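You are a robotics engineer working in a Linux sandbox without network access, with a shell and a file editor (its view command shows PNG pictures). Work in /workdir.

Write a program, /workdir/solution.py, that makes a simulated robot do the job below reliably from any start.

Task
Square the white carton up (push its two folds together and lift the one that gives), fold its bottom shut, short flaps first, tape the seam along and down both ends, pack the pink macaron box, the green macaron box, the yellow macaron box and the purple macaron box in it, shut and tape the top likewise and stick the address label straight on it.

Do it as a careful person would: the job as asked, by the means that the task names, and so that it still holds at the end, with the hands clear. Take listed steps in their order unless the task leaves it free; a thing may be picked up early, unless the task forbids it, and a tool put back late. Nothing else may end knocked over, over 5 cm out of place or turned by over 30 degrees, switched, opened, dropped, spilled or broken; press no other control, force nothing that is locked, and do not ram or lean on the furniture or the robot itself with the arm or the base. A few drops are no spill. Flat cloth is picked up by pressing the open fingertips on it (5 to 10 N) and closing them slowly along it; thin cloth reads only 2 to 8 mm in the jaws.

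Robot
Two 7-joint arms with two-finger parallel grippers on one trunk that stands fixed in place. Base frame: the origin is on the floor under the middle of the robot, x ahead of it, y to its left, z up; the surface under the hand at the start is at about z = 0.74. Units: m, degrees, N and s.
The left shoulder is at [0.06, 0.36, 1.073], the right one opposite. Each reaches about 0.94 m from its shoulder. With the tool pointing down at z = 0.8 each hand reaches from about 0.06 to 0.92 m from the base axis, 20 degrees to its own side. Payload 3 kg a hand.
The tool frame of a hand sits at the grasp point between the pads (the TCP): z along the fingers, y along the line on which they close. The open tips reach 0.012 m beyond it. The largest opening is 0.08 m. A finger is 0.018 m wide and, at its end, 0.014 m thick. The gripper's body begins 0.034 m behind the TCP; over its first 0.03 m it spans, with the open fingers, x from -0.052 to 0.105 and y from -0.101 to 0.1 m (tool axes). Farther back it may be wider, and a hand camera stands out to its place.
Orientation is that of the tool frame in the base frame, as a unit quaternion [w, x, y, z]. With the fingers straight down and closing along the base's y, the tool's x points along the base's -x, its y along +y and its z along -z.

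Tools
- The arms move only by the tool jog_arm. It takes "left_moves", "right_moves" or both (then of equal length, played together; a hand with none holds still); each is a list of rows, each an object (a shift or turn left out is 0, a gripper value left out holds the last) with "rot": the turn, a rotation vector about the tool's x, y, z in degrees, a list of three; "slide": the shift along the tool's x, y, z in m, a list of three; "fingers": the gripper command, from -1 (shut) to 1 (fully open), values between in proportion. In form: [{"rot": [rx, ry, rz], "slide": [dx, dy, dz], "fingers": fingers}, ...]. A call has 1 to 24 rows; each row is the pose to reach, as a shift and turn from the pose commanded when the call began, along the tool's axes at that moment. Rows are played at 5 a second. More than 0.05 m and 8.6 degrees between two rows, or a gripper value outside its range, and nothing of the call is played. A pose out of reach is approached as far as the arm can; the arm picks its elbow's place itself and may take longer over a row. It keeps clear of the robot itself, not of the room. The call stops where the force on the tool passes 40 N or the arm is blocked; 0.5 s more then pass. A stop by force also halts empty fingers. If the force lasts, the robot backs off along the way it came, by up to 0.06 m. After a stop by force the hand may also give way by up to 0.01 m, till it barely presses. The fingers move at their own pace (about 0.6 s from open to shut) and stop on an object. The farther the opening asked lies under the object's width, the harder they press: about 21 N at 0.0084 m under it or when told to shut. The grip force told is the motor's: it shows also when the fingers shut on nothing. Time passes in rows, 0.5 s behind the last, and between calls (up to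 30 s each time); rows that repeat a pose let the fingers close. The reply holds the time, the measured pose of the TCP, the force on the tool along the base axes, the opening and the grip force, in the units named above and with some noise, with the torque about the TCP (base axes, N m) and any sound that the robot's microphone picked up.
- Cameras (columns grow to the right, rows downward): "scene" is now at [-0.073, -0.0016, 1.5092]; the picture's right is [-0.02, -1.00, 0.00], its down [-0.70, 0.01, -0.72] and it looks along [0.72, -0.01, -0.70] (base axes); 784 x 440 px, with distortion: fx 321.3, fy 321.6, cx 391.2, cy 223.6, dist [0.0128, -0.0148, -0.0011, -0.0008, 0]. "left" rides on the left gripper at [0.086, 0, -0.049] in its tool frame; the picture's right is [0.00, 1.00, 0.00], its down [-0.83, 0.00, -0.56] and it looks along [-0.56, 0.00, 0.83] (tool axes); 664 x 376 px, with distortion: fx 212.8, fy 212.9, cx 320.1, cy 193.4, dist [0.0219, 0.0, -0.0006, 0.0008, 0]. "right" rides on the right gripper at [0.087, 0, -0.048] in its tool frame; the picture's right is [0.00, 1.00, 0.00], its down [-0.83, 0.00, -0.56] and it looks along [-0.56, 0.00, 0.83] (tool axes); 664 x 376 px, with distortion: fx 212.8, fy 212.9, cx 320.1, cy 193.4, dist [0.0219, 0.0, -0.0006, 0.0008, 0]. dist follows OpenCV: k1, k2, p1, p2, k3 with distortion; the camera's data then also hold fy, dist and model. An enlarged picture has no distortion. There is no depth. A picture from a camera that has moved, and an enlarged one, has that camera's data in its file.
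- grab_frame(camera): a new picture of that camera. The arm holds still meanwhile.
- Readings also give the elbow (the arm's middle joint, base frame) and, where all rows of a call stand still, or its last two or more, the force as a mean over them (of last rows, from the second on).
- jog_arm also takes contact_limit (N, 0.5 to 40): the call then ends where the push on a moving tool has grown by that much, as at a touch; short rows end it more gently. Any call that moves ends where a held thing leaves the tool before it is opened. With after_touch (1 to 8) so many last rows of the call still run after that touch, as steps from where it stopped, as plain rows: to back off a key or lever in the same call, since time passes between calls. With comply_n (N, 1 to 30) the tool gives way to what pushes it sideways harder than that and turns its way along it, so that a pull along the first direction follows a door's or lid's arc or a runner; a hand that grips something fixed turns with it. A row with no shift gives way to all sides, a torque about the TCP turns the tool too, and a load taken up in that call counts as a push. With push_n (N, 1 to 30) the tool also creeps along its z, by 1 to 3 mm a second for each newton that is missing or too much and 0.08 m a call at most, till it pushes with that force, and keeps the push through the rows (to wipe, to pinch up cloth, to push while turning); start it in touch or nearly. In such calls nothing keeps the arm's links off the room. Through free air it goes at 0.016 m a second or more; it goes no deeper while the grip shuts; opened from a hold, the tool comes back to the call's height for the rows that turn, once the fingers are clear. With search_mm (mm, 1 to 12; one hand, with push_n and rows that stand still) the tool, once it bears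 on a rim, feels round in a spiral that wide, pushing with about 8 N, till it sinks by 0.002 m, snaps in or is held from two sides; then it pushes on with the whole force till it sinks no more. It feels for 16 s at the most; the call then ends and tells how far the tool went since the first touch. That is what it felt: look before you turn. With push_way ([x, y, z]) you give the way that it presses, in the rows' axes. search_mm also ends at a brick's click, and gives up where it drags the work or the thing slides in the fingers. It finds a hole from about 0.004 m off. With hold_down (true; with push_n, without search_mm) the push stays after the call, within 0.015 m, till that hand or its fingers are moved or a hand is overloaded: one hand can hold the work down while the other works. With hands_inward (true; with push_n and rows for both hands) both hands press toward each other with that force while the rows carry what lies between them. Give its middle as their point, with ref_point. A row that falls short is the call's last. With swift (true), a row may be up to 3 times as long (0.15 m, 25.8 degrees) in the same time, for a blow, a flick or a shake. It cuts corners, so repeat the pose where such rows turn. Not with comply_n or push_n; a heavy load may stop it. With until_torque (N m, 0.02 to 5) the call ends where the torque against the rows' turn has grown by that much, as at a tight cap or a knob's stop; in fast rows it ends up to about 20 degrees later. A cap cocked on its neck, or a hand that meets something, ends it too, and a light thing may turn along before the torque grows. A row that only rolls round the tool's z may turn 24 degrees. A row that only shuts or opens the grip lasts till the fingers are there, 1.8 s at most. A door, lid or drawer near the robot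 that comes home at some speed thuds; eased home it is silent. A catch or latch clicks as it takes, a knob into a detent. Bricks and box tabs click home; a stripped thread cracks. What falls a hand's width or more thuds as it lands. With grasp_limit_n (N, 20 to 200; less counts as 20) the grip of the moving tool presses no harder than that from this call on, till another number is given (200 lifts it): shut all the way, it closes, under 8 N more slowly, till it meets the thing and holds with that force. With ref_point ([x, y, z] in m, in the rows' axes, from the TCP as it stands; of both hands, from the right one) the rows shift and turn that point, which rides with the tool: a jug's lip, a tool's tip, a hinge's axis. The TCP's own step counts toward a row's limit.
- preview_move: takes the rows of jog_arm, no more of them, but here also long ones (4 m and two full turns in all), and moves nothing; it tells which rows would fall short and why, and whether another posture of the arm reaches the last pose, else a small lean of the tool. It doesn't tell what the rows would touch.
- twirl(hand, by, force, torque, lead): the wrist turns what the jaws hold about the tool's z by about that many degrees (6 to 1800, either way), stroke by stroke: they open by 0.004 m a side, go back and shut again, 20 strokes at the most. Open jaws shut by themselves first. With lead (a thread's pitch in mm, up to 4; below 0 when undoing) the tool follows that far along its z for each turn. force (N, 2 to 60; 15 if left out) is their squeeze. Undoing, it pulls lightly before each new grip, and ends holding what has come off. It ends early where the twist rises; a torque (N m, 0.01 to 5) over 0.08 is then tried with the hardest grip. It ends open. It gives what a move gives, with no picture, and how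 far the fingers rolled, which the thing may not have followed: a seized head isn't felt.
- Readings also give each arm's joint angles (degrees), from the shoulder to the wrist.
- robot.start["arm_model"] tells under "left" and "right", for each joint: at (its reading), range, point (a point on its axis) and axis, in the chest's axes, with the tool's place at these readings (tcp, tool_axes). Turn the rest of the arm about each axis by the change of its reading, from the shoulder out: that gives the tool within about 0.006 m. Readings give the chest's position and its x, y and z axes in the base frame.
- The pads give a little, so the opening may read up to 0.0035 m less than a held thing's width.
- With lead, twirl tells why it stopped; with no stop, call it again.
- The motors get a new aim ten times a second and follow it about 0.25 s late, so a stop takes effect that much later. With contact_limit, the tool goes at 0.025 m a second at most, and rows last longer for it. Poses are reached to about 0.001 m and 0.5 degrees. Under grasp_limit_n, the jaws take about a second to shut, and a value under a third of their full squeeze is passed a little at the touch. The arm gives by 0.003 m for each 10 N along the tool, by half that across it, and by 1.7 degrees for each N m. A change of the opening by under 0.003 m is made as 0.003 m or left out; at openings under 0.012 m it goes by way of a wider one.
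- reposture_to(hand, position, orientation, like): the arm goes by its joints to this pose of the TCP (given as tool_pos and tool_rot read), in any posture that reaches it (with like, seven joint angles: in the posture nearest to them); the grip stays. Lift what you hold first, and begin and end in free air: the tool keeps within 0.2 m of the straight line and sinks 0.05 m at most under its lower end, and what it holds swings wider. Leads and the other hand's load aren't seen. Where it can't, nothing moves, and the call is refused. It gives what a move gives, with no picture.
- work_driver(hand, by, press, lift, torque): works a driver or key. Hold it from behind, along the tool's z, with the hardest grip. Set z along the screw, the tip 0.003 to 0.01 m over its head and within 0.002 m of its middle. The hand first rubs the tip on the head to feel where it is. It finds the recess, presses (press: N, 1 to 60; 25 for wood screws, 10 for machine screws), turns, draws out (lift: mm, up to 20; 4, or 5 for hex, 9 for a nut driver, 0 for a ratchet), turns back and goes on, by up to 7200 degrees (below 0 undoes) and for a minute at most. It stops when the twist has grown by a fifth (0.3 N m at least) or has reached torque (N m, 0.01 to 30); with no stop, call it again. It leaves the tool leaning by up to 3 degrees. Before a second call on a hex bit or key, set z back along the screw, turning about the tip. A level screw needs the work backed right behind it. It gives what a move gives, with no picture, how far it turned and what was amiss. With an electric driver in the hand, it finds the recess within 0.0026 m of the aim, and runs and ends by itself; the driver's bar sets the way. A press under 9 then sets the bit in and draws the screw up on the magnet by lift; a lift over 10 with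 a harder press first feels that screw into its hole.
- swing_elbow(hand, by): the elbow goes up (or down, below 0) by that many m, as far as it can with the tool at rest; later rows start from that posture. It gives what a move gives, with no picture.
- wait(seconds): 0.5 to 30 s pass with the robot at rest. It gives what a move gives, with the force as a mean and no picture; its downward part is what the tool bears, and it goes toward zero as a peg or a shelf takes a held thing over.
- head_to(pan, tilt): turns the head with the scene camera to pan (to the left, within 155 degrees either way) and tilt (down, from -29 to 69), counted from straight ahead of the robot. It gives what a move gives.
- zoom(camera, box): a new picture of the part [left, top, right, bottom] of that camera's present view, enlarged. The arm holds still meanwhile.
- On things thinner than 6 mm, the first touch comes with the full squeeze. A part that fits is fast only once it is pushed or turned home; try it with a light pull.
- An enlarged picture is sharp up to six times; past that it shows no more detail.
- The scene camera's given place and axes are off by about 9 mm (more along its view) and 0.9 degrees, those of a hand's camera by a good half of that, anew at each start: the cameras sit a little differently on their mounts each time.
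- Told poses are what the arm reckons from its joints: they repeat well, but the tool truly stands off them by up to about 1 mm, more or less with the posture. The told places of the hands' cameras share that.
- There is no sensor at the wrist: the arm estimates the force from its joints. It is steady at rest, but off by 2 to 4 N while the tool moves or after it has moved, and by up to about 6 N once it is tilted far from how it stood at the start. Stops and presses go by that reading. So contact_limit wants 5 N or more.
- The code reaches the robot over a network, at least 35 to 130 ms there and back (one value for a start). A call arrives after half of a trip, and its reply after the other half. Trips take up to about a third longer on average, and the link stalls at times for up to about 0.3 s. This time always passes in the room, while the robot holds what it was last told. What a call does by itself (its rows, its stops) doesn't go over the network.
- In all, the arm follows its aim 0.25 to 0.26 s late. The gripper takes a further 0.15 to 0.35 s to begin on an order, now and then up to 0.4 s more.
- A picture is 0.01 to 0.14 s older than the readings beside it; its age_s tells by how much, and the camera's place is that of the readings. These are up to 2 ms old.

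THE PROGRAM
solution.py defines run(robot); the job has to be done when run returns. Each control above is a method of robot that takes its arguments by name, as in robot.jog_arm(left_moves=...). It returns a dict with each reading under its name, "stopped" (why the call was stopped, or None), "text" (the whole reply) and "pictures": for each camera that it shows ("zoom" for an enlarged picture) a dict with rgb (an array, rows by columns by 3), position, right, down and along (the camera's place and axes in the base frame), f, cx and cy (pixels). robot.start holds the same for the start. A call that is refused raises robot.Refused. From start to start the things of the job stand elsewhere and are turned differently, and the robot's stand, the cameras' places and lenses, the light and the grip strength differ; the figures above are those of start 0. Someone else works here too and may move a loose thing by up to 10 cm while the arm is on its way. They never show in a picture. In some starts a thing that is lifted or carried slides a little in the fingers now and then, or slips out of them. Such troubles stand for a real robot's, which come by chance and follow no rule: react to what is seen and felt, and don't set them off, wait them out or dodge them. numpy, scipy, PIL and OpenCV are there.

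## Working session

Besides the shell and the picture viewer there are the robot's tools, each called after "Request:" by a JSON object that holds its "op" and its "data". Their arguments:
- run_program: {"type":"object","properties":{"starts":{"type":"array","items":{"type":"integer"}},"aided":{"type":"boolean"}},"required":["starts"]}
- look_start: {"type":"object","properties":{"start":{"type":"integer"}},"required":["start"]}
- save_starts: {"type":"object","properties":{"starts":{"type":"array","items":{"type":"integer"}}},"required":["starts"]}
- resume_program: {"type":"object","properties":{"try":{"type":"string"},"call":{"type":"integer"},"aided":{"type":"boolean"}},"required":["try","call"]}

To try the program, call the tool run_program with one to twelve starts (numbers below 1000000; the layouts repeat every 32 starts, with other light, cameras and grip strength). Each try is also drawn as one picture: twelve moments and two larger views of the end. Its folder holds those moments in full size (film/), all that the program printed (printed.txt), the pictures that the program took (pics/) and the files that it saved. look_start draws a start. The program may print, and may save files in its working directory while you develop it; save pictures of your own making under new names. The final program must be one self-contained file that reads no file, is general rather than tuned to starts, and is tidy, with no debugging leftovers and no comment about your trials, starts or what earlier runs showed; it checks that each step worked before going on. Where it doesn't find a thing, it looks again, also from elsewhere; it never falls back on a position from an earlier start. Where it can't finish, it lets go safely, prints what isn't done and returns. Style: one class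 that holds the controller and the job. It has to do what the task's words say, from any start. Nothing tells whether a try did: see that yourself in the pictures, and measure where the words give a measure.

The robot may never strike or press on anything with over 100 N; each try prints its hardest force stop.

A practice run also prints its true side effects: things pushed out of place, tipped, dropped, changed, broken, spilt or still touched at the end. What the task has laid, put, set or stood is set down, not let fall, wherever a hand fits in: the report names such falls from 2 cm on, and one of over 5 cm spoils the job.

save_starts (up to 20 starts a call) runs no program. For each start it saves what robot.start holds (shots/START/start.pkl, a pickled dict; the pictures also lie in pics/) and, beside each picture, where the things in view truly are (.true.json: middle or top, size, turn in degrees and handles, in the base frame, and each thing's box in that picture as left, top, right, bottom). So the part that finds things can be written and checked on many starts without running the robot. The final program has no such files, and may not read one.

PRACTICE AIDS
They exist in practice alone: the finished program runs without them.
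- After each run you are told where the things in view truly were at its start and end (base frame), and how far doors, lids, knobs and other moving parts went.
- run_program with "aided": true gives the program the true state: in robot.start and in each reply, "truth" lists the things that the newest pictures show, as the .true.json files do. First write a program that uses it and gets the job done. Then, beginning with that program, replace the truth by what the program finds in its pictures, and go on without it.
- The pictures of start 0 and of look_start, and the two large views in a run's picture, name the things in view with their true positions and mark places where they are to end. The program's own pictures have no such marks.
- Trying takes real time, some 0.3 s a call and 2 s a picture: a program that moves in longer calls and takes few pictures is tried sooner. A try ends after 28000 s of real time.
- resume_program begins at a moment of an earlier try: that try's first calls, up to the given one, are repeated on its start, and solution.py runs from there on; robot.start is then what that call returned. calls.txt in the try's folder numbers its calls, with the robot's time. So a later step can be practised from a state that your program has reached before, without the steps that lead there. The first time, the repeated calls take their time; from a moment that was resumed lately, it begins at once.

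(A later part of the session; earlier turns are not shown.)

```bash
cd /workdir/dev; sed -n 1,330p job.py
```

```text
    # ------------------------------------------------------------------ squaring the carton up

    @property
    def along(self):
        return heading(self.yaw)

    @property
    def across(self):
        return heading(self.yaw + 90)

    def on_carton(self, along=0.0, across=0.0, level=0.0):
        return self.centre + self.along * along + self.across * across + Z * level

    def feeder(self):
        centre, yaw = self.things['label']
        return outline(centre + heading(yaw) * 0.026, yaw, (0.06, 0.06))

    def clutter(self, but=None):
        """Outline points of all that lies round the carton."""
        rings = [self.feeder()] + [outline(*self.things[name], BOX[:2] / 2) for name in self.unpacked if name != but]
        centre, yaw = self.things['gun']
        for middle, half in ((vec(0.036, 0.0075, 0), (0.05, 0.055)), (vec(-0.08, -0.0165, 0), (0.075, 0.012)),
                             (vec(0.11, -0.03, 0), (0.045, 0.033))):
            rings.append(outline(centre + turn(Z, yaw) @ middle, yaw, half))
        return np.vstack(rings)

    def plan_slide(self):
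        """Poses (centre, yaw) that take the flat carton to a place with room for a hand at each fold."""
        start, start_yaw = self.things['flat']
        clutter, half = self.clutter(), (HEIGHT / 2 + FLAP, (LENGTH + WIDTH) / 2)
        best = None
        for y in np.arange(-0.06, 0.13, 0.01):
            for yaw in (-12, -6, 0, 6, 12):
                goal = vec(max(self.table_edge + 0.06, 0.46), y, 0)
                room = min(rectangle_gap(clutter, goal, yaw, (0.045, half[1])), 0.045)
                for early_turn, early_shift in ((0.5, 0.5), (1, 0.5), (0, 0.5), (0.5, 0), (0.5, 1), (1, 1), (0, 0)):
                    middle = vec((start[0] + goal[0]) / 2, start[1] + (y - start[1]) * early_shift, 0)
                    way = np.array([[*start, start_yaw], [*middle, start_yaw + (yaw - start_yaw) * early_turn], [*goal, yaw]])
                    poses = [a + (b - a) * part for a, b in zip(way, way[1:]) for part in (0.25, 0.5, 0.75, 1)]
                    gap = min(0.02, *(rectangle_gap(clutter, pose[:3], pose[3], half) for pose in poses))
                    merit = gap + room - 0.05 * abs(y - 0.03) - 0.0003 * abs(yaw)
                    if best is None or merit > best[0] + 1e-6:
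                        best = merit, [(pose[:3], pose[3]) for pose in poses]
        return best[1]

    def slide_flat_carton(self):
        """Draws the flat carton into the clear under the fingertips of both hands."""
        def fingertips(centre, yaw, lift):
            return [(centre + heading(yaw + 90) * SIDE[hand] * 0.108 + Z * (TABLE + level + lift),
                     leaning(heading(yaw + 90) * SIDE[hand], 0), 0.025) for hand, level in zip(HANDS, (0.020, 0.0225))]

        for attempt in range(4):
            way = self.plan_slide()
            centre, yaw = self.things['flat']
            if np.linalg.norm(way[-1][0] - centre) < 0.015 and abs(way[-1][1] - yaw) < 8:
                return
            self.move_both([fingertips(centre, yaw, 0.2), fingertips(centre, yaw, 0.08)])
            if self.has_moved('flat'):
                self.park()
                self.survey()
                continue
            press = -0.0005 * attempt
            self.move_both([fingertips(centre, yaw, 0.015)], speed=0.1)
            self.move_both([fingertips(centre, yaw, press)], speed=0.04)
            self.move_both([fingertips(*pose, press) for pose in way], speed=0.08, spin=20)
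            self.move_both([fingertips(*way[-1], 0.06)])
            self.park()
            self.things['flat'] = way[-1]
            self.survey()
            if np.linalg.norm(way[-1][0] - self.things['flat'][0]) < 0.015:
                return
        self.require(False, 'the flat carton would not slide into the clear')

    @staticmethod
    def at_folds(left_fold, right_fold, leans=(0, 0), pitch=0):
        """Poses that lay the sides of the parted fingers against the carton's two folds."""
        diagonal = unit((left_fold - right_fold) * [1, 1, 0])
        poses = []
        for hand, fold, lean in zip(HANDS, (left_fold, right_fold), leans):
            axes = turn(diagonal, pitch) @ leaning(diagonal * SIDE[hand], lean)
            poses.append((fold - axes @ vec(-FINGER, 0, 0.007), axes, 0.025))
        return poses

    def holding_folds(self, middle, diagonal, corner, pitch):
        """Poses that hold the carton by its folds with its walls opened to the given corner angle."""
        span = np.sqrt(LENGTH ** 2 + WIDTH ** 2 + 2 * LENGTH * WIDTH * cos(corner)) + 0.004
        steepest = np.degrees(np.arctan2(LENGTH * sin(corner), WIDTH + LENGTH * cos(corner)))
        lean = max(np.interp(corner, [60, 90], [12, 25]), 0.29 * pitch)
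        return self.at_folds(middle + diagonal * span / 2, middle - diagonal * span / 2, (max(lean, steepest - 42), lean), pitch)

    def open_and_stand(self):
        """Pushes the folds together, lifts the left one, bends the creases and stands the carton bottom up."""
        centre, yaw = self.things['flat']
        diagonal, half = heading(yaw + 90), (LENGTH + WIDTH) / 2
        middle = centre - heading(yaw) * 0.022 + Z * (TABLE + 0.007)

        def beside(gap, lift=0.0):
            return self.at_folds(middle + diagonal * (half + gap) + Z * lift, middle - diagonal * (half + gap) + Z * lift)

        self.move_both([beside(0.012, 0.2), beside(0.012, 0.08)])
        if self.has_moved('flat'):
            return False
        self.move_both([beside(0.012, 0.02)], speed=0.1)
        self.move_both([beside(0.012)], speed=0.05)
        pivot = middle - diagonal * (half - 0.009) - Z * 0.002
        self.move_both([self.at_folds(middle + diagonal * (half - 0.009), pivot)], speed=0.02)
        self.move_both([self.at_folds(pivot + (diagonal * cos(angle) + Z * sin(angle)) * (2 * half - 0.018), pivot)
                        for angle in (1, 2, 3, 4, 6, 8, 10, 13, 16)], speed=0.04)
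        raised = middle * [1, 1, 0] + Z * (TABLE + 0.22)
        self.move_both([self.holding_folds(raised, diagonal, corner, 0) for corner in (45, 60, 75, 90)], speed=0.08)
        place = vec(min(self.table_edge + 0.11, 0.575), centre[1], raised[2])
        self.move_both([self.holding_folds(raised + (place - raised) * part, heading(yaw * (1 - part) + 90), 90, 90 * part)
                        for part in np.arange(1, 7) / 6], speed=0.08, spin=25)
        self.move_both([self.holding_folds(place, Y, corner, 90) for corner in (100, 110, 118, 124)], speed=0.04, hold=4)
        standing = place * [1, 1, 0] + Z * (TABLE + 0.16)
        self.move_both([self.holding_folds(place, Y, 114, 90), self.holding_folds(place, Y, 105, 90),
                        self.holding_folds(standing, Y, 105, 90)], speed=0.05)
        self.move_both([self.holding_folds(standing, Y, corner, 90) for corner in (90, 75, 55)], speed=0.05)
        self.move_both([self.holding_folds(standing + Z * 0.16, Y, 45, 90), self.holding_folds(standing + Z * 0.24, Y, 20, 25)])
        self.centre, self.yaw = place * [1, 1, 0], 56
        return True

    def work_place(self):
        return vec(max(self.table_edge + 0.09, min(0.58, self.table_back - 0.29)), 0.02, 0)

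    def work_yaw(self):
        return -23

    def square_up(self):
        self.park()
        self.survey()
        self.calibrate()
        self.arrange_boxes()
        for _ in range(3):
            self.slide_flat_carton()
            stood = self.open_and_stand()
            self.park()
            if stood and self.find_carton(0, 0):
                return
            self.survey()
        self.require(False, 'the carton did not open and stand')

    # ------------------------------------------------------------------ flaps

    def at_flap(self, hand, kind, angle, inward, lean, reach=0.06, lift=0.0):
        """A pose with both fingertips on a flap, to push it inward or outward.

        The angle is 0 for an upright flap and 90 for a shut one. The right hand works the right long flap
        and the far short one; there its camera is turned away from what stands behind the carton.
        """
        outward = (self.across if kind == 'long' else -self.along) * SIDE[hand]
        hinge = self.centre + (outward * SIDE_HINGE + Z * self.rim if kind == 'long'
                               else outward * END_HINGE + Z * (self.rim - CARD))
        side = 1 if inward else -1
        to_edge, normal = Z * cos(angle) - outward * sin(angle), side * (outward * cos(angle) + Z * sin(angle))
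        axes = leaning(outward, lean)
        if side * (angle + lean) >= 0:
            position = hinge + to_edge * reach + normal * (0.002 + FINGER * abs(axes[:, 0] @ normal)) - axes[:, 2] * TIP
        else:
            position = hinge + to_edge * FLAP + normal * 0.002 - axes @ vec(-side * FINGER, 0, TIP - FLAP + reach)
        if kind == 'short' and hand == RIGHT:
            axes = axes @ turn(Z, 180)
        return position + Z * lift, axes, 0.07

    def at_flaps(self, *arguments, **options):
        return [self.at_flap(hand, *arguments, **options) for hand in HANDS]

    def circling(self, *bearings):
        """Waypoints over the flaps, from the short ones (bearing 0) round to the long ones (90)."""
        pairs = []
        for bearing in bearings:
            outward, middle = heading(self.yaw + 180 - bearing), self.on_carton(level=self.rim + 0.125)
            pairs.append([(middle + outward * 0.16, leaning(outward, 0), 0.07),
                          (middle - outward * 0.16, leaning(heading(self.yaw + 180 + bearing), 0), 0.07)])
        return pairs

    def reach_inside(self, kind):
        self.move_both([self.at_flaps(kind, 11, False, 14, lift=0.06)])
        self.move_both([self.at_flaps(kind, 11, False, 14), self.at_flaps(kind, -20, False, 12)], speed=0.1)

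    def spread(self, kind, angle, seconds=0):
        """Bends a pair of flaps outward from within, so that they stay out of the way."""
        self.move_both([self.at_flaps(kind, step, False, 5) for step in np.linspace(-35, angle, 5)], speed=0.09, hold=seconds)
        back = [self.at_flaps(kind, step, False, 5) for step in np.linspace(angle + 15, -35, 3)]
        self.move_both(back + [self.at_flaps(kind, -35, False, 5, lift=0.07)], speed=0.14)

    def carry(self, place, *grip):
        """Slides the carton to a place between two hands that bear on its long flaps."""
        start, start_yaw, way = self.centre, self.yaw, []
        for part in np.arange(1, 7) / 6:
            self.centre, self.yaw = start + (place - start) * part, start_yaw + (self.work_yaw() - start_yaw) * part
            way.append(self.at_flaps('long', *grip))
        self.move_both(way, speed=0.08, spin=25)

    def carry_from_within(self, place):
        middle = self.on_carton(level=self.rim + 0.135)
        self.move_both([[(middle + heading(bearing) * SIDE[hand] * 0.16, leaning(heading(bearing) * SIDE[hand], 0), 0.07) for hand in HANDS]
                        for bearing in np.linspace(90, self.yaw + 90, 4)[1:]])
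        self.reach_inside('long')
        self.carry(place, -20, False, 12)

    def crease_short_flaps(self, start):
        """Folds both short flaps well past shut, since they spring back."""
        self.move_both(self.circling(90, 60, 30) + [self.at_flaps('short', start, True, 5, lift=0.07)])
        self.move_both([self.at_flaps('short', start, True, 5)], speed=0.15)
        self.move_both([self.at_flaps('short', angle, True, np.clip(angle / 4, 5, 23), np.interp(angle, [60, 110], [0.055, 0.048]))
                        for angle in np.linspace(start, 125, 15)[1:]], speed=0.08)
        self.call('wait', seconds=8)
        self.move_both([self.at_flaps('short', 90, True, 23, 0.055, lift) for lift in (0, 0.1)], speed=0.14)
        self.move_both(self.circling(10, 35, 60, 90))

    def shut_long_flap(self, hand):
        def pushing(angle):
            return self.at_flap(hand, 'long', angle, True, 10 + 0.28 * max(angle, 0), np.interp(angle, [0, 50, 90], [0.075, 0.048, 0.042]))

        self.move_one(hand, *map(pushing, (-30, -15, 0)), speed=0.1)
        self.move_one(hand, *map(pushing, np.arange(7.5, 91, 7.5)), speed=0.07)
        self.move_one(hand, self.shifted(hand, -Z * 0.0025))

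    def shut_long_flaps(self):
        """The left hand keeps both short flaps down while the first long flap comes over them."""
        self.move_both([self.at_flaps('long', -70, True, 10, lift=0.08)])
        self.move_both([self.at_flaps('long', -70, True, 10)], speed=0.15)
        self.move_both([self.at_flaps('long', angle, True, 10) for angle in (-55, -45, -30, -15, 2)], speed=0.1, hold=0.6)
        self.carry(self.work_place(), 2, True, 10)
        self.move_both([self.at_flaps('long', angle, True, 10) for angle in (-15, -30, -40)], speed=0.12)
        self.park()
        self.require(self.find_carton(78, -13), 'the short flaps did not stay down')
        outside = {hand: [self.at_flap(hand, 'long', -40, True, 10, lift=lift) for lift in (0.07, 0)] for hand in HANDS}
        over, above, down = [(self.on_carton(0, 0.05, self.rim + level), leaning(self.across, 0), 0.08)
                             for level in (0.117, 0.057, 0.0045)]
        self.move([over, above], outside[RIGHT])
        self.move_one(LEFT, down, speed=0.05)
        self.shut_long_flap(RIGHT)
        self.move_one(LEFT, over, *outside[LEFT])
        self.shut_long_flap(LEFT)
        self.call('wait', seconds=6)
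        self.move_both([self.at_flaps('long', 70, True, 30, 0.045), self.at_flaps('long', 45, True, 25, 0.05),
                        self.at_flaps('long', 45, True, 20, 0.05, lift=0.05)], speed=0.12)
        self.park()
        self.require(self.find_carton(89, 52), 'the long flaps do not lie over the short ones')

    def fold_bottom(self):
        self.carry_from_within(self.work_place())
        self.spread('long', -80)
        self.crease_short_flaps(-20)
        self.shut_long_flaps()

    def fold_top(self):
        self.crease_short_flaps(-75)
        self.shut_long_flaps()

    # ------------------------------------------------------------------ tape

    def take_gun(self):
        for _ in range(4):
            centre, yaw = self.things['gun']
            grip, axes = centre + turn(Z, yaw) @ GUN_GRIP + Z * GUN_LEVEL, leaning(-heading(yaw), GUN_LEAN)
            self.move_one(RIGHT, (grip + Z * 0.3, axes, 0.06), (grip + Z * 0.11, axes))
            if self.has_moved('gun'):
                continue
            centre, yaw = self.things['gun']
            grip, axes = centre + turn(Z, yaw) @ GUN_GRIP + Z * GUN_LEVEL, leaning(-heading(yaw), GUN_LEAN)
            self.move_one(RIGHT, (grip + Z * 0.045, axes))
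            if self.move_one(RIGHT, (grip, axes), speed=0.06, may_stop=True):
                self.set_fingers(RIGHT, 0, grasp_limit_n=200)
                if abs(self.opening(RIGHT) - 0.022) < 0.005:
                    self.gun_home = centre, yaw
                    self.gun_in_tool = axes.T @ (centre + Z * GUN_LEVEL - grip), axes.T @ turn(Z, yaw)
                    if self.move_one(RIGHT, (grip + Z * 0.035, axes), speed=0.05, may_stop=True) and self.opening(RIGHT) > 0.019:
                        return
                    self.gun_home = None
            self.set_fingers(RIGHT, 0.06, hold=0.4)
            self.move_one(RIGHT, self.shifted(RIGHT, Z * 0.1))
            self.find_thing('gun')
        self.require(False, 'the tape gun could not be gripped')

    def holding_gun(self, centre, gun_axes):
        offset, axes_in_tool = self.gun_in_tool
        axes = gun_axes @ axes_in_tool.T
        return centre - axes @ offset, axes

    def roller_at(self, along, height, tilt, across=0.0):
        """The right hand's pose with the gun's roller at a place over the seam; at tilt 0 its nose points down."""
        gun_axes = turn(self.across, tilt) @ np.column_stack([-Z, self.along, -self.across])
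        return self.holding_gun(self.on_carton(along, across, self.rim + CARD / 2 + height) - gun_axes @ GUN_ROLLER, gun_axes)

    def return_gun(self):
        centre, yaw = self.gun_home
        high, low, down = [self.holding_gun(centre + Z * (GUN_LEVEL + lift), turn(Z, yaw)) for lift in (0.25, 0.09, -0.001)]
        self.move_one(RIGHT, high, low, speed=0.14, spin=35, gently=True)
        self.move_one(RIGHT, down, speed=0.04, may_stop=True)
        self.set_fingers(RIGHT, 0.06, hold=0.4)
        self.gun_home = None
        self.move_one(RIGHT, self.shifted(RIGHT, Z * 0.1))

    def hold_seam(self):
        """The left hand presses both long flaps shut, a finger on each, near the end where the tape will finish."""
        axes, top = turn(self.across, -20) @ leaning(-self.along, 0), self.rim + CARD / 2
        self.move_one(LEFT, (self.on_carton(-0.09, 0.1, top + 0.16), leaning(self.across - self.along, 0), 0.05),
                      (self.on_carton(-0.08, 0, top + 0.12), axes), (self.on_carton(-0.075, 0, top + 0.067), axes))
        self.move_one(LEFT, (self.on_carton(-0.075, 0, top + 0.011), axes), speed=0.05)

    def hold_beside_seam(self):
        axes, top = leaning(self.across, 40), self.rim + CARD / 2
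        self.move_one(LEFT, self.shifted(LEFT, Z * 0.05),
                      (self.on_carton(-0.1, 0.15, top + 0.12), leaning(self.across - self.along, 0), 0.07),
                      (self.on_carton(0, 0.16, top + 0.09), axes), (self.on_carton(0, 0.06, top + 0.03), axes))
        self.move_one(LEFT, (self.on_carton(0, 0.06, top + 0.0095), axes), speed=0.03)

    def roll_tape(self, *way, speed=0.035):
        """Runs the roller along (along, height, tilt) places; tells whether tape was heard to come off the roll."""
        self.sounds = []
        self.move_one(RIGHT, *(self.roller_at(*place) for place in way), speed=speed, spin=20)
        return self.heard('rip')

    def tape_end(self, side, start, finish, tilt):
        """Presses the roller on an end wall till the tape takes, and rolls it from one height to another."""
        touch = END_HINGE + CARD / 2 + ROLLER_RADIUS
        for bite in np.arange(-0.001, 0.02, 0.0015):
            if self.roll_tape((side * (touch - bite), start, tilt), speed=0.02):
                wall = side * (touch - bite - 0.003)
                self.roll_tape((wall, start, tilt), speed=0.02)
                if self.roll_tape((wall, finish, tilt), speed=0.03):
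                    return wall
        self.require(False, 'the tape did not take on the end wall')

    def round_corner(self, side, angles, tilts):
        """Carries the roller round an end of the seam, just clear of it; angle 0 is on the wall and 90 on top."""
```

```bash
cd /workdir/dev; sed -n 330,620p job.py
```

```text
        """Carries the roller round an end of the seam, just clear of it; angle 0 is on the wall and 90 on top."""
        radius = ROLLER_RADIUS + 0.002
        self.roll_tape(*[(side * (END_HINGE + CARD / 2 + radius * cos(angle)), radius * sin(angle) - 0.002 * cos(angle), tilt)
                         for angle, tilt in zip(np.linspace(*angles, 5), np.linspace(*tilts, 5))])

    def tape_seam(self):
        """Lays one strip up the far end, along the seam and down the near end, and cuts it there.

        On the walls the gun points nearly straight at them: a side load on its nose would pry the grip open.
        """
        end, low, far_tilt, near_tilt = END_HINGE + CARD / 2, ROLLER_RADIUS - 0.003, 50, -76
        self.hold_seam()
        self.require(self.find_carton(90, 90, [RIGHT]), 'the flaps are not held shut')
        self.take_gun()
        self.move_one(RIGHT, self.shifted(RIGHT, Z * 0.19), speed=0.11, gently=True)
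        self.move_one(RIGHT, self.roller_at(end, 0.07, 10, -0.15), self.roller_at(end + 0.025, 0.05, 10), speed=0.125, spin=38, gently=True)
        self.check_gun()
        self.move_one(RIGHT, self.roller_at(end + 0.025, 0.01, far_tilt), self.roller_at(end + 0.02, -TAIL, far_tilt), speed=0.08, spin=30)
        self.tape_end(1, -TAIL, -0.005, far_tilt)
        self.round_corner(1, (0, 90), (far_tilt, 5))
        self.require(self.roll_tape((end - 0.005, low, 3), (0.03, low, -5)), 'no tape ran along the seam')
        self.hold_beside_seam()
        self.require(self.roll_tape((-0.09, low + 0.0005, -12), (0.003 - end, low + 0.0015, -18), speed=0.04), 'no tape ran along the seam')
        self.round_corner(-1, (90, 0), (-20, near_tilt))
        self.roll_tape((-end - ROLLER_RADIUS - 0.002, -0.008, near_tilt))
        self.cut_tape(self.tape_end(-1, -0.008, -TAIL, near_tilt), -TAIL)
        self.move_one(RIGHT, self.roller_at(-end - 0.04, -TAIL, -40), self.roller_at(-end - 0.05, 0.04, -20), speed=0.1)
        self.move_one(RIGHT, self.roller_at(-0.05, 0.08, 0, -0.1))
        self.return_gun()
        self.move_one(LEFT, self.shifted(LEFT, Z * 0.06 + self.across * 0.06))
        self.park()
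        self.require(self.find_carton(90, 90) and self.seam_is_taped(), 'the tape does not hold the seam')

    def cut_tape(self, wall, height):
        """Rocks the gun forward on its roller till the blade has gone through the tape."""
        for tilt in (-55, -47, -43, -40, -37, -34, -31, -28, -25):
            self.roll_tape((wall - 0.002, height, tilt))
            if self.heard('snap'):
                return
        self.require(False, 'the tape was not cut')

    # ------------------------------------------------------------------ packing

    def turn_upright(self):
        """Squeezes the long walls between both hands and rolls the carton over on to its taped bottom."""
        def squeezing(level, roll, lean, gap=-0.004):
            poses = []
            for hand in HANDS:
                outward, camera = self.across * SIDE[hand], turn(self.across, roll) @ -Z
                axes = tool_axes(-outward * cos(lean) - camera * sin(lean), camera)
                reach = SIDE_HINGE + CARD / 2 + gap + FINGER * abs(sin(lean))
                poses.append((self.centre + Z * level + outward * reach - axes[:, 2] * TIP, axes, 0.08))
            return poses

        start, carried, finish = RIM_BOTTOM_UP - 0.0865, TABLE + 0.21, TABLE + 0.0875
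        self.move_both([squeezing(TABLE + 0.33, 0, -60, 0.1), squeezing(TABLE + 0.26, 0, -38, 0.03), squeezing(start, 0, -38, 0.015)])
        self.move_both([squeezing(start, 0, -38)], speed=0.04)
        self.move_both([squeezing(carried, 0, -20)] + [squeezing(carried, roll, lean) for roll, lean in ((45, -5), (90, 0), (135, 5), (180, 20))]
                       + [squeezing(finish + 0.015, 180, 25)], speed=0.1)
        self.move_both([squeezing(finish - 0.001, 180, 25)], speed=0.03)
        self.rim = RIM_UPRIGHT
        self.move_both([squeezing(finish, 180, 25, 0.02), squeezing(TABLE + 0.26, 180, 25, 0.05), squeezing(TABLE + 0.3, 90, 0, 0.1)])
        self.park()
        self.require(self.find_carton(0, 0), 'the carton does not stand on its bottom')

    def spread_top(self):
        self.carry_from_within(self.packing_place())
        self.spread('long', -88, 3)
        self.move_both(self.circling(90, 60, 30, 10))
        self.reach_inside('short')
        self.spread('short', -100, 4)
        self.move_both(self.circling(10, 35, 60, 90))
        self.park()

    @staticmethod
    def holding_box(centre, box_axes, opening=None, depth=0.002):
        """The pose that grips a box near its top; the hand leans so that its camera rides high."""
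        return centre + box_axes @ vec(-0.008, 0, BOX[2] / 2 - depth), box_axes @ leaning(X, -14), opening

    def shoulder(self, hand):
        return vec(*self.readings['chest position']) + vec(0.06, 0.36 * SIDE[hand], 0)

    def overreach(self, hand, pose):
        """By how much a pose lies beyond what the arm reaches in comfort."""
        return np.linalg.norm(pose[0] - pose[1][:, 2] * 0.21 - self.shoulder(hand)) - 0.79

    def hovering(self, hand, pose, lift):
        """A pose above another, drawn in towards the shoulder as far as the arm needs."""
        position, axes, opening = pose
        position = position + Z * lift
        back = unit((self.shoulder(hand) - position) * [1, 1, 0])
        return position + back * max(0, self.overreach(hand, (position, axes)) + 0.01), axes, opening

    def box_grip(self, centre, yaw, rolls=(0, -7, 7), depth=0.002):
        """The hand and pose that suit a box on the table best. A roll adds reach, or lifts the hand over the feeder."""
        hand = LEFT if centre[1] > 0.04 else RIGHT
        by_feeder = rectangle_gap(self.feeder(), centre, yaw, (0.06, 0.1)) < 0.01
        grips = []
        for bearing in (wrap(yaw * SIDE[hand] - 90, 180) + 90 + flip for flip in (0, -180, 180)):
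            for roll in rolls:
                box_axes = turn(Z, bearing * SIDE[hand]) @ turn(X, roll)
                pose = self.holding_box(centre + Z * (TABLE + BOX[2] / 2), box_axes, 0.066 if abs(roll) < 10 else 0.08, depth)
                too_low = by_feeder and roll * ((self.feeder().mean(axis=0) - centre) @ box_axes[:, 1]) <= 0
                cost = 1000 * max(0, self.overreach(hand, pose)) + 10 * too_low + 0.2 * abs(roll) + 0.01 * abs(bearing - 110)
                if -25 < bearing < 205:
                    grips.append((cost, pose))
        return hand, min(grips, key=lambda grip: grip[0])[1]

    def room_to_grip(self, centre, yaw, place):
        """The gap between a hand on a box and the spread flaps of a carton at the given place."""
        body = outline(centre, yaw, (0.09, 0.1))
        return min(rectangle_gap(body, place, self.work_yaw(), half) for half in ((0.115, 0.15), (0.19, 0.08)))

    def packing_place(self):
        """Where the open carton stands clear of everything and leaves the most room to pick the boxes up."""
        def merit(place):
            rooms = [min(0.03, self.room_to_grip(*self.things[name], place)) for name in self.unpacked]
            footing = rectangle_gap(self.clutter(), place, self.work_yaw(), (END_HINGE, SIDE_HINGE))
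            return sum(rooms) + 4 * min(footing, 0.025) - 0.05 * np.linalg.norm(place - self.work_place())

        return max((self.work_place() + Y * shift for shift in np.arange(-0.12, 0.021, 0.01)), key=merit)

    def take_box(self, name, *grip):
        """Grips a box, and tells with which hand."""
        for _ in range(5):
            hand, pose = self.box_grip(*self.things[name], *grip)
            sideways = (self.park_pose(hand)[1] + pose[1])[:, 0] + Y * SIDE[hand] * 0.3
            self.move_one(hand, self.hovering(hand, (pose[0], tool_axes(pose[1][:, 2], sideways), pose[2]), 0.27),
                          self.hovering(hand, pose, 0.2), self.hovering(hand, pose, 0.1))
            if not self.has_moved(name, hand):
                pose = self.box_grip(*self.things[name], *grip)[1]
                self.move_one(hand, (pose[0] + Z * 0.03, *pose[1:]))
                if self.move_one(hand, pose, contact_limit=10, may_stop=True):
                    self.set_fingers(hand, 0, grasp_limit_n=25)
                    if abs(self.opening(hand) - BOX[1]) < 0.011:
                        return hand
                self.set_fingers(hand, pose[2])
            self.park(hand)
            self.find_thing(name)
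        self.require(False, f'the {name} box could not be gripped')

    def is_handy(self, centre, yaw, place):
        return self.overreach(*self.box_grip(centre, yaw)) < 0.003 and self.room_to_grip(centre, yaw, place) > 0

    def bring_box_near(self, name, place):
        """Moves a box that lies too far off, or in the way of the flaps, to a free spot."""
        centre, yaw = self.things[name]
        side = SIDE[self.box_grip(centre, yaw)[0]]
        clutter = self.clutter(but=name)
        spots = [vec(x, y * side, 0) for x in np.arange(self.table_edge + 0.09, 0.8, 0.02) for y in np.arange(0.24, 0.5, 0.02)]
        spots = [spot for spot in spots if self.is_handy(spot, yaw, place) and self.room_to_grip(spot, yaw, place) > 0.02]
        self.require(spots, f'there is no free spot for the {name} box')
        spot = max(spots, key=lambda spot: min(0.045, rectangle_gap(clutter, spot, yaw, BOX[:2] / 2)) - 0.02 * np.linalg.norm(spot - centre))
        hand = self.take_box(name, (0, -7, 7, -20, 20, -28, 28), 0.016)
        position, axes = self.aim[hand]
        down = position + spot - self.things[name][0], axes, None
        self.move_one(hand, self.hovering(hand, (position, axes, None), 0.1), self.hovering(hand, down, 0.1),
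                      self.hovering(hand, down, 0.025), speed=0.12)
        self.move_one(hand, down, contact_limit=8, may_stop=True)
        self.set_fingers(hand, 0.08, hold=0.4)
        self.things[name] = spot, yaw
        self.park(hand)
        self.find_thing(name)

    def arrange_boxes(self):
        place = self.packing_place()
        for name in self.unpacked:
            if not self.is_handy(*self.things[name], place):
                self.bring_box_near(name, place)

    def pack_box(self, name, slot, roll):
        """Sets a box across the carton. The hand rolls so that its body dips inside and clears the end wall."""
        hand = self.take_box(name)
        outward = self.along * np.sign(slot)
        box_axes = turn(np.cross(outward, Z), roll) @ turn(Z, self.yaw + 90 * SIDE[hand])
        low_edge = self.on_carton(slot, 0, TABLE + 2 * CARD + 0.004) - outward * BOX[1] / 2
        centre = low_edge + turn(np.cross(outward, Z), roll) @ (outward * BOX[1] + Z * BOX[2]) / 2
        over, above, down = [self.holding_box(centre + Z * lift, box_axes) for lift in (0.21, 0.035, 0)]
        position, axes = self.aim[hand]
        self.move_one(hand, self.shifted(hand, Z * 0.03), speed=0.1)
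        self.move_one(hand, self.hovering(hand, (position, axes, None), over[0][2] - position[2]), over)
        self.move_one(hand, above, speed=0.12)
        self.move_one(hand, down, contact_limit=8, may_stop=True)
        self.set_fingers(hand, BOX[1] + 0.009, hold=0.4)
        self.move_one(hand, self.shifted(hand, -0.025 * down[1][:, 2]), speed=0.05)
        self.park(hand)

    def pack(self):
        self.spread_top()
        for name, (slot, roll) in zip(BOXES, ((0.087, 25), (-0.087, 25), (0.037, 19), (-0.037, 15))):
            self.require(self.find_carton(-58, -48), 'the open carton is not to be seen')
            self.find_thing(name)
            self.pack_box(name, slot, roll)
            self.unpacked.remove(name)
        self.require(self.find_carton(-58, -48), 'the open carton is not to be seen')

    # ------------------------------------------------------------------ label

    @staticmethod
    def pinching(hinge, forward, slope, opening=None):
        """The left hand's pose with a corner of the pads on the label's near third, which slopes up from its hinge."""
        to_hinge, left = forward * cos(slope) - Z * sin(slope), np.cross(Z, forward)
        axes = tool_axes(to_hinge * cos(50) - left * sin(50), -left * cos(50) - to_hinge * sin(50))
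        return hinge - to_hinge * 0.037, axes, opening

    def take_label(self):
        """Pinches the end of the label that stands out over the feeder and peels it off."""
        for _ in range(4):
            centre, yaw = self.things['label']
            forward = heading(yaw)
            hinge = centre - forward * LABEL_LENGTH / 6 + Z * (LABEL_LEVEL - 0.001)
            self.move_one(LEFT, (hinge - forward * 0.1 + Z * 0.25, leaning(-forward, 0), 0.05),
                          self.pinching(hinge - forward * 0.06 + Z * 0.15, forward, 45))
            if self.has_moved('label'):
                continue
            self.move_one(LEFT, self.pinching(hinge - forward * 0.04, forward, 32), speed=0.12)
            self.move_one(LEFT, self.pinching(hinge, forward, 32), speed=0.05)
            self.set_fingers(LEFT, 0, hold=0.6, grasp_limit_n=200)
            self.move_one(LEFT, self.pinching(hinge - forward * 0.07 + Z * 0.1, forward, 40), speed=0.04)
            self.move_one(LEFT, self.shifted(LEFT, Z * 0.06))
            if self.holds_label():
                return
        self.require(False, 'the label did not come off the feeder')

    def pressing(self, along, across, lift):
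        """The right hand's pose with its shut fingertips on the carton's top."""
        axes = leaning(-self.across, 35)
        return self.on_carton(along, across, self.rim + CARD / 2 + FINGER * sin(35) + lift) - axes[:, 2] * TIP, axes, 0.0

    def stick_label(self):
        """Lays the label far end first on the left half of the top, and presses it down from there."""
        self.find_thing('label')
        self.take_label()
        third, top, lane = LABEL_LENGTH / 3, self.rim + CARD / 2, LABEL_WIDTH / 2 - 0.003
        far_end = self.on_carton(LABEL_LENGTH / 2, lane, top)

        def laying(rise, slope, lift=0.0):
            return self.pinching(far_end + 2 * third * (Z * sin(rise) - self.along * cos(rise)) + Z * lift, self.along, slope)

        self.move_one(LEFT, laying(50, 40, 0.03))
        self.move_one(LEFT, laying(50, 40, -0.001), speed=0.04)
        self.move_one(LEFT, laying(35, 45), laying(20, 55), laying(10, 62), laying(3, 66), speed=0.04, spin=15)
        self.move_one(RIGHT, self.pressing(third, -0.08, 0.1), self.pressing(third, lane - 0.015, 0.015))
        self.move_one(RIGHT, self.pressing(third, lane - 0.015, -0.003), speed=0.03)
        self.set_fingers(LEFT, 0.02, hold=0.4)
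        self.move_one(LEFT, self.shifted(LEFT, Z * 0.015 - self.along * 0.045), speed=0.025)
        self.move_one(LEFT, self.shifted(LEFT, Z * 0.1 + self.across * 0.1))
        self.park(LEFT)
        for along in (0, -third):
            self.move_one(RIGHT, self.shifted(RIGHT, Z * 0.025), self.pressing(along, lane, 0.022), speed=0.1)
            self.move_one(RIGHT, self.pressing(along, lane, -0.003), speed=0.04, hold=0.4)
        self.move_one(RIGHT, self.shifted(RIGHT, Z * 0.03), speed=0.05)
        self.park()
        self.require(self.find_carton(90, 90) and self.label_is_straight(), 'the label does not lie straight on the carton')

    # ------------------------------------------------------------------ the whole job

    def let_go(self):
        """Leaves off safely: the gun goes back to its place and the hands go clear."""
        try:
            if self.gun_home is not None:
                self.move_one(RIGHT, self.shifted(RIGHT, Z * 0.1), speed=0.05, may_stop=True)
                self.return_gun()
            self.park()
        except (RuntimeError, self.robot.Refused) as trouble:
            print('The hands could not go clear:', trouble)

    def steps(self):
        return [('square the carton up', self.square_up), ('fold its bottom shut', self.fold_bottom),
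                ('tape the bottom', self.tape_seam), ('turn the carton upright', self.turn_upright),
                ('pack the boxes', self.pack), ('fold the top shut', self.fold_top),
                ('tape the top', self.tape_seam), ('stick the label on', self.stick_label)]

    def run(self):
        steps = self.steps()
        for index, (_, step) in enumerate(steps):
            try:
                step()
            except (RuntimeError, self.robot.Refused) as trouble:
                self.let_go()
                print(f'Stopped because {trouble}. Not done:', '; '.join(name for name, _ in steps[index:]))
                return
        print('The carton is packed, taped and labelled.')


def run(robot):
    Packer(robot).run()
```

```bash
cd /workdir/dev; cat dbg.py off.py t9.py t10.py mk.py vw.py
```

```text
# ======================================================================= development only
import inspect, os, pickle, time, traceback
np.set_printoptions(precision=4, suppress=True, linewidth=200)
T0 = time.time()
EDGES = [.476, .424, .38, .48, .476, .472, .428, .428, .424, .38, .432, .432, .38, .48, .384, .432]
BACKS = [.976, .896, .804, .944, .892, .98, .9, .916, .92, .844, .82, .896, .852, .944, .84, .876]
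NAMES = dict({b: b + ' macaron box' for b in BOXES}, gun='red tape gun', label='address label')
def log(*a):
    with open('log.txt', 'a') as f: f.write(' '.join(str(x) for x in a) + '\n')
def start_no(): return int(re.search(r'_start(\d+)', os.getcwd()).group(1))
def block(c, half, z0, z1):
    return np.array([c + vec(i * half[0], j * half[1], z) for i in (-1, 1) for j in (-1, 1) for z in (z0, z1)])
class Logged(Packer):
    def __init__(s, robot):
        s.n = 0; s.truth = {}; s.fresh = {}; s.np = 0; s.stage = ''
        s.note(robot.start)
        if RESUME:
            robot.start.setdefault('pictures', {})
            s.set_up_cameras = lambda: None
        super().__init__(robot)
        if RESUME:
            s.__dict__.update(pickle.loads(RESUME[start_no()]))
            log('resumed at', s.stage, s.n)
    def note(s, rep):
        if rep.get('truth'): s.fresh = {t['name']: t for t in rep['truth']}; s.truth.update(s.fresh)
    def where(s):
        st = [f'{f.function}:{f.lineno}' for f in inspect.stack(0)[2:9] if f.function not in ('move', 'move_one', 'move_both', 'call', 'set_fingers', 'run', 'go', 'picture', '<listcomp>')]
        return '<'.join(st[:2])
    def call(s, control, **k):
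        s.n += 1
        rep = super().call(control, **k); s.note(rep)
        if control not in ('zoom', 'grab_frame'):
            open('full.txt', 'a').write('#%d %s\n%s\n' % (s.n, s.where(), rep['text']))
            hands = [h for h in HANDS if h + '_moves' in k or k.get('hand') == h] or HANDS
            out = ['#%d t%.0f %s %s' % (s.n, s.readings['time'], s.where(), '' if control == 'jog_arm' else control)]
            for h in HANDS:
                F = s.force(h)
                if h in hands: out.append('%s%s F%s o%.0f' % (h[0].upper(), np.round(s.measured(h)[0] * 1000).astype(int), np.round(F).astype(int), s.opening(h) * 1000))
                elif np.linalg.norm(F) > 6: out.append('%s F%s' % (h[0], np.round(F).astype(int)))
            if s.gun_home is not None: out.append('T%s' % np.round(s.readings['right_torque'], 1)); out.append(s.gun_truth())
            out += re.findall(r'heard:.*', rep['text'])
            if rep['stopped']: out.append('STOP ' + rep['stopped'][:110]); open('stops.txt', 'a').write('#%d %s\n' % (s.n, rep['text']))
            for b in BOXES:
                t = s.fresh.get(NAMES[b])
                for h in HANDS:
                    if t and .03 < s.opening(h) < .06 and np.linalg.norm(t['centre'] - s.measured(h)[0]) < .06: out.append('%s%s t%.0f' % (b, np.round(s.measured(h)[1].T @ (t['centre'] - s.measured(h)[0]) * 1000).astype(int), t['tilt']))
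            log(re.sub(r'\[ +', '[', re.sub(' +', ' ', ' '.join(out))), '|', s.ct())
        return rep
    def gun_truth(s):
        t = s.fresh.get('red tape gun')
        if not t: return ''
        p, M = s.measured(RIGHT)
        return 'g%.0f gun%s t%s' % (s.readings['right_gripper_force'], np.round((M.T @ (vec(*t['centre']) - p) - s.gun_in_tool[0]) * 1000).astype(int), t.get('tilt'))
    def ct(s):
        out = []
        for n, t in s.fresh.items():
            if n == 'white carton inside': out.append('in%s y%.0f' % (np.round(vec(*t.get('top', t.get('centre'))) * 1000).astype(int), t['yaw']))
            elif n.startswith('white carton ') and abs(t['now']) > 2.5: out.append(''.join(w[0] for w in n.split()[2:]) + '%.0f' % t['now'])
        return ' '.join(sorted(out))
    def picture(s, camera, points=None):
        v = super().picture(camera, points); s.np += 1
        os.makedirs('views', exist_ok=True)
        d = dict(v, rgb=cv2.imencode('.png', v['rgb'])[1], truth=dict(s.truth), fresh=dict(s.fresh), where=s.where(), stage=s.stage, n=s.n, tag=getattr(s, 'tag', ''),
                 hands={h: (*s.measured(h), s.opening(h)) for h in HANDS}, guess=(s.centre, s.yaw, s.rim), mounts=s.mounts, things=dict(s.things))
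        pickle.dump(d, open('views/%03d_%s.pkl' % (s.n, camera), 'wb'))
        return v
    KEEP = 'n truth things table_edge table_back centre yaw rim gun_home gun_in_tool mounts stage unpacked'.split()
    def save(s, name):
        s.stage = name
        pickle.dump({k: getattr(s, k) for k in s.KEEP if hasattr(s, k)}, open('state_%s.pkl' % name, 'wb'))
        log('=== stage', name, 'after call', s.n, 't=%.0f wall=%.0f' % (s.readings['time'], time.time() - T0))
    def steps(s):
        def wrapped(i, f):
            def go():
                s.save(str(i))
                try: f()
                except Exception: log(traceback.format_exc()[-700:]); raise
                if i == LAST: s.save(str(i + 1))
            return go
        first = int(s.stage) if s.stage else 0
        return [(n, wrapped(i, f)) for i, (n, f) in enumerate(super().steps())][first:LAST + 1]
    def true_thing(s, name):
        T = s.truth
        if name == 'flat':
            i = T['white carton inside']; a = heading(i['yaw'])
            if 'white carton' in s.fresh: c = vec(*T['white carton']['centre']) + a * .08
            else: c = vec(*i['top']) + np.cross(Z, a) * .05 + a * .08
            return c * [1, 1, 0], wrap(i['yaw'] + 90, 180)
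        t = T[NAMES[name]]
        return vec(*t['centre']) * [1, 1, 0], wrap(t['yaw'] + 90, 180) if name == 'label' else t['yaw']
    def true_carton(s):
        T = s.fresh; i = T['white carton inside']; a = heading(i['yaw']); p = vec(*i['top']) * [1, 1, 0]
        th = [T[k]['now'] if 'back' not in k else 180 - T[k]['now'] for k in ('white carton left wall', 'white carton right wall', 'white carton back wall') if k in T]
        th = th[0] if th else 90
        m = np.cross(Z, a) * (1 if s.rim == RIM_BOTTOM_UP else -1)
        if 'white carton' in T: m = np.cross(Z, a) * np.sign(np.cross(Z, a) @ (p - T['white carton']['centre']))
        return p + .08 * (a * cos(th) + m * (sin(th) - 1)), wrap(i['yaw'] - 20, 180) + 20, th
class Aided(Logged):
    def survey(s):
        s.tag = 'survey'; s.table_edge = EDGES[start_no() % 32] + .02; s.table_back = BACKS[start_no() % 32]
        if not s.things:
            s.call('head_to', pan=0, tilt=47)
            v = s.call('grab_frame', camera='scene')['pictures']['scene']
            s.mounts['scene'].update(place=v['position'], axes=np.column_stack([v['right'], v['down'], v['along']]))
            s.picture('scene', block(vec(.7, 0, 0), (.35, .7), .74, .8))
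        s.picture('scene', block(vec(.65, .3, 0), (.27, .38), .74, .8)); s.picture('scene', block(vec(.65, -.3, 0), (.27, .38), .74, .8))
        s.things = {n: s.true_thing(n) for n in [*NAMES, 'flat']}
        s.tag = 'flat'
        for c in ('scene', *HANDS): s.picture(c, block(s.things['flat'][0], (.2, .25), .74, .75))
        s.things['flat'] = s.true_thing('flat'); log('things', s.things)
    def calibrate(s):
        s.tag = 'calib'; c = s.things['flat'][0]
        for bearing, r in ((160, .15), (40, .2)):
            s.move_both([[(c + vec(.11 * cos(bearing) - .03, SIDE[h] * r, TABLE + .33), leaning(heading(SIDE[h] * bearing), 0), .08) for h in HANDS]])
            for h in HANDS: s.picture(h, block(c, (.2, .25), .74, .75))
        s.park()
    def has_moved(s, name, hand=None):
        s.tag = 'hover ' + name; old = s.things[name]
        for h in {'flat': HANDS, 'gun': [RIGHT], 'label': [RIGHT, 'scene']}.get(name, [hand]): s.picture(h, block(old[0], (.2, .2), .74, .8))
        s.things[name] = new = s.true_thing(name)
        moved = np.linalg.norm(new[0] - old[0]) > .012 or abs(wrap(new[1] - old[1], 180)) > 8
        if moved: log('MOVED', name, old, new)
        return moved
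    def find_thing(s, name):
        s.tag = 'find ' + name
        s.picture('scene', block(s.things[name][0], (.18, .18), .74, .8)); s.things[name] = s.true_thing(name)
    def find_carton(s, short, long, cameras=('scene', *HANDS)):
        s.tag = 'carton %d %d' % (short, long)
        for c in cameras: s.picture(c, block(s.centre, (.21, .19), .74, s.rim + .08))
        c, yaw, th = s.true_carton(); log('  carton moved by', np.round((c - s.centre) * 1000), 'yaw', round(yaw - s.yaw), 'skew', th)
        s.centre, s.yaw = c, yaw
        log('  ', ' '.join('%s%s y%.0f t%.0f' % (n, s.fresh[NAMES[n]]['centre'], s.fresh[NAMES[n]]['yaw'], s.fresh[NAMES[n]]['tilt']) for n in NAMES if NAMES[n] in s.fresh and np.linalg.norm(vec(*s.fresh[NAMES[n]]['centre'])[:2] - c[:2]) < .15))
        return abs(s.fresh['white carton inside']['top'][2] - (.926 if s.rim == RIM_BOTTOM_UP else .748)) < .015
    def check_gun(s):
        s.tag = 'gun in hand'; p, M = s.measured(RIGHT); s.picture(RIGHT); s.picture('scene', block(p - Z * .1, (.15, .15), -.15, .15))
    def seam_is_taped(s): return True
    def label_is_straight(s): return True
    def holds_label(s):
        s.tag = 'label in hand'; p, M = s.measured(LEFT)
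        for c in ('scene', *HANDS): s.picture(c, block(p + X * .05, (.12, .1), -.14, .04))
        t = s.fresh.get('address label'); log('  label', t, 'in tool', t and M.T @ (t['centre'] - p)); return True
def run(robot):
    CLASS(robot).run()
"""offline perception harness"""
import sys,glob,time,pickle,os,vw
exec(''.join(open('/workdir/dev/'+f).read() for f in ('head.py','geo.py','ctl.py','see.py','find.py','job.py')))
np.set_printoptions(precision=2,suppress=True,linewidth=200)
NAMES = dict({b: b + ' macaron box' for b in BOXES}, gun='red tape gun', label='address label')
def packer():
    P=Packer.__new__(Packer); P.corrections={c:np.zeros(6) for c in CAMERAS}; P.things={}; return P
def views(run,pat='*'):
    out=[]
    for f in sorted(glob.glob(f'/workdir/runs/{run}/views/{pat}.pkl')):
        v=vw.load(f); v['tones']=tones(v['rgb']); out.append(v)
    return out
def true_state(v,name):
    T=v['truth']
    if name=='flat':
        a=heading(T['white carton inside']['yaw']); c=vec(*T['white carton']['centre'])+a*.08 if 'white carton' in v['fresh'] else vec(*T['white carton inside']['top'])+np.cross(Z,a)*.05+a*.08
        yaw=T['white carton inside']['yaw']
        if 'white carton back wall' in v['fresh']: d=vec(*v['fresh']['white carton back wall']['axis']); yaw=azimuth(d)+90
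        return vec(c[0],c[1],wrap(yaw+90,180))
    t=T[NAMES[name]]; return vec(*t['centre'][:2],wrap(t['yaw']+90,180) if name=='label' else t['yaw'])
def overlay(P,v,solid,colour,reach=.003,k=2):
    im=cv2.resize(v['rgb'],None,fx=k,fy=k,interpolation=cv2.INTER_CUBIC); m=P.match_edges(solid,colour,v,reach)
    if m:
        px=P.project(v,on_blocks(solid,m['owners'],m['spots'])); r=P.misfits(solid,m)
        for p,w,e in zip(px,m['weights'],r): cv2.circle(im,tuple(int(x) for x in (p+.5)*k),2,(0,255,0) if w>.5 and abs(e)<.001 else (255,0,255) if w>.5 else (0,0,255),-1)
    return im
def grid(r,step,ry=None):
    return np.array([(x,y,0) for x in np.arange(-r,r+1e-9,step) for y in np.arange(-(ry or r),(ry or r)+1e-9,step)])
RUNS=('025_start0','025_start2','025_start7','025_start10','025_start12','025_start13','026_start1','026_start4')
exec(open('off.py').read())
for r in RUNS:
    V=[v for v in views(r,'0[01]*') if v['tag'] in('flat','calib')]; P=packer(); t=true_state(V[0],'flat'); t0=time.time()
    def model(s):
        P.corrections=dict(zip(CAMERAS,s[3:].reshape(3,6))); return flat_solid(s)
    g=P.search(flat_solid,'white',vec(.65,0,0),V[:1],grid(.2,.012),range(-30,31,5),.012)
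    g,sh0=P.fit(flat_solid,'white',g,vec(.05,.05,10),V[:1])
    sp=vec(.05,.05,10,*[.007]*3,*[.7]*3,*([.004]*3+[.4]*3)*2)
    s,sh=P.fit(model,'white',vec(*g,*np.zeros(18)),sp,V,(.025,.015,.008,.004,.002,.002))
    print(r,'%.1fs'%(time.time()-t0),(g-t)*[1000,1000,1],(s[:3]-t)*[1000,1000,1],'%.2f %.2f'%(sh0,sh),(s[3:].reshape(3,6)*([1000]*3+[1]*3)).round(1).tolist())
    pickle.dump(P.corrections,open('/tmp/cal_%s.pkl'%r.split('_')[1],'wb'))
    if r==RUNS[1]: vw.montage([overlay(P,v,flat_solid(s),'white') for v in V[:6]],2,900)
exec(open('off.py').read())
def flat2(state,d):
    extL,extR,slotS,slotL,fS,fL,zz=d
    blocks = []
    for middle, length, height,ext,slot,fl in ((LENGTH / 2, WIDTH, HEIGHT - 2 * CARD,extL,slotS,FLAP+fS), (-WIDTH / 2, LENGTH, HEIGHT,extR,slotL,FLAP+fL)):
        blocks.append(((0, middle, 0.0126+zz), 0, (height, length+2*ext, 0)))
        blocks += [((side * (height + fl) / 2, middle, 0.0126+zz), 0, (fl, length - 2 * slot, 0)) for side in (-1, 1)]
    solid = set_down(state, blocks)
    slope, crease = turn(heading(state[2]), -2), solid[0][0] - solid[0][1][:, 1] * WIDTH / 2
    return [(crease + slope @ (centre - crease), slope @ axes, half) for centre, axes, half in solid[:3]] + solid[3:]
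D=[]
for r in RUNS:
    V=[v for v in views(r,'0[012]*') if v['tag'] in('flat','calib','hover flat')][:9]; P=packer(); t=true_state(V[0],'flat'); t0=time.time()
    cal=pickle.load(open('/tmp/cal_%s.pkl'%r.split('_')[1],'rb'))
    V=[v for v in V if np.linalg.norm((true_state(v,'flat')-t)[:2])<.003]
    def model(s):
        P.corrections=dict(zip(CAMERAS,s[3:21].reshape(3,6))); return flat2(s,s[21:])
    sp=vec(.05,.05,10,*[.007]*3,*[.7]*3,*([.004]*3+[.4]*3)*2,*[.003]*6,1e-6)
    s,sh=P.fit(model,'white',vec(*t,*np.concatenate([cal[c] for c in CAMERAS]),.002,.002,.002,.002,0,0,0),sp,V,(.004,.003,.002,.002))
    print(r,len(V),(s[:3]-t)*[1000,1000,1],'%.2f'%sh,s[21:]*1000,s[5:21:6]*1000); D.append(s[21:])
print(np.median(D,0)*1000)
#!/usr/bin/env python3
"""mk.py final | mk.py CLASS [last=N] [from=TRY:STAGE] [see=file] [extra=file]"""
import sys,glob,re,py_compile
a=dict(x.split('=') for x in sys.argv[2:]); D='/workdir/dev/'
src=''.join(open(D+f).read() for f in ('head.py','geo.py','ctl.py','see.py','find.py','job.py'))
if sys.argv[1]!='final':
    res={}
    if 'from' in a:
        t,st=a['from'].split(':')
        for f in sorted(glob.glob(f'/workdir/runs/{t}_start*/state_{st}.pkl')):
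            import pickle; res[int(re.search(r'_start(\d+)',f).group(1))]=open(f,'rb').read(); print(f,'call',pickle.load(open(f,'rb'))['n'])
    src+=open(D+'dbg.py').read()+(open(D+a['extra']).read() if 'extra' in a else '')+f'\nRESUME={res!r}\nLAST={a.get("last",7)}\nCLASS={sys.argv[1]}\n'
open('/workdir/solution.py','w').write(src); py_compile.compile('/workdir/solution.py',doraise=True)
#!/usr/bin/env python3
"""vw.py cols width glob... -> pics/m.png montage of views"""
import sys,glob,pickle,cv2,numpy as np,os
def load(f):
    d=pickle.load(open(f,'rb')); d['rgb']=cv2.imdecode(d['rgb'],1); d['file']=f; return d
def montage(ims,cols,w,labels=None,out='/workdir/pics/m.png'):
    h=int(w*.62); M=np.zeros((h*((len(ims)+cols-1)//cols),w*cols,3),np.uint8)
    for k,im in enumerate(ims):
        s=min(w/im.shape[1],h/im.shape[0]); im=cv2.resize(im,None,fx=s,fy=s,interpolation=cv2.INTER_AREA)[:h,:w].copy()
        if labels: cv2.putText(im,labels[k],(3,12),0,.4,(255,255,0),1)
        M[k//cols*h:k//cols*h+im.shape[0],k%cols*w:k%cols*w+im.shape[1]]=im
    cv2.imwrite(out,M[...,::-1])
if __name__=='__main__':
    fs=[f for g in sys.argv[3:] for f in sorted(glob.glob('/workdir/runs/'+g.replace(':','/views/')+'*.pkl'))]
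    V=[load(f) for f in fs]
    montage([v['rgb'] for v in V],int(sys.argv[1]),int(sys.argv[2]),[v['file'].split('/')[-3][4:]+' '+os.path.basename(v['file'])[:-4]+' '+v['tag'] for v in V])
    print([(os.path.basename(v['file'])[:-4],v['rgb'].shape[:2]) for v in V][:12])
```

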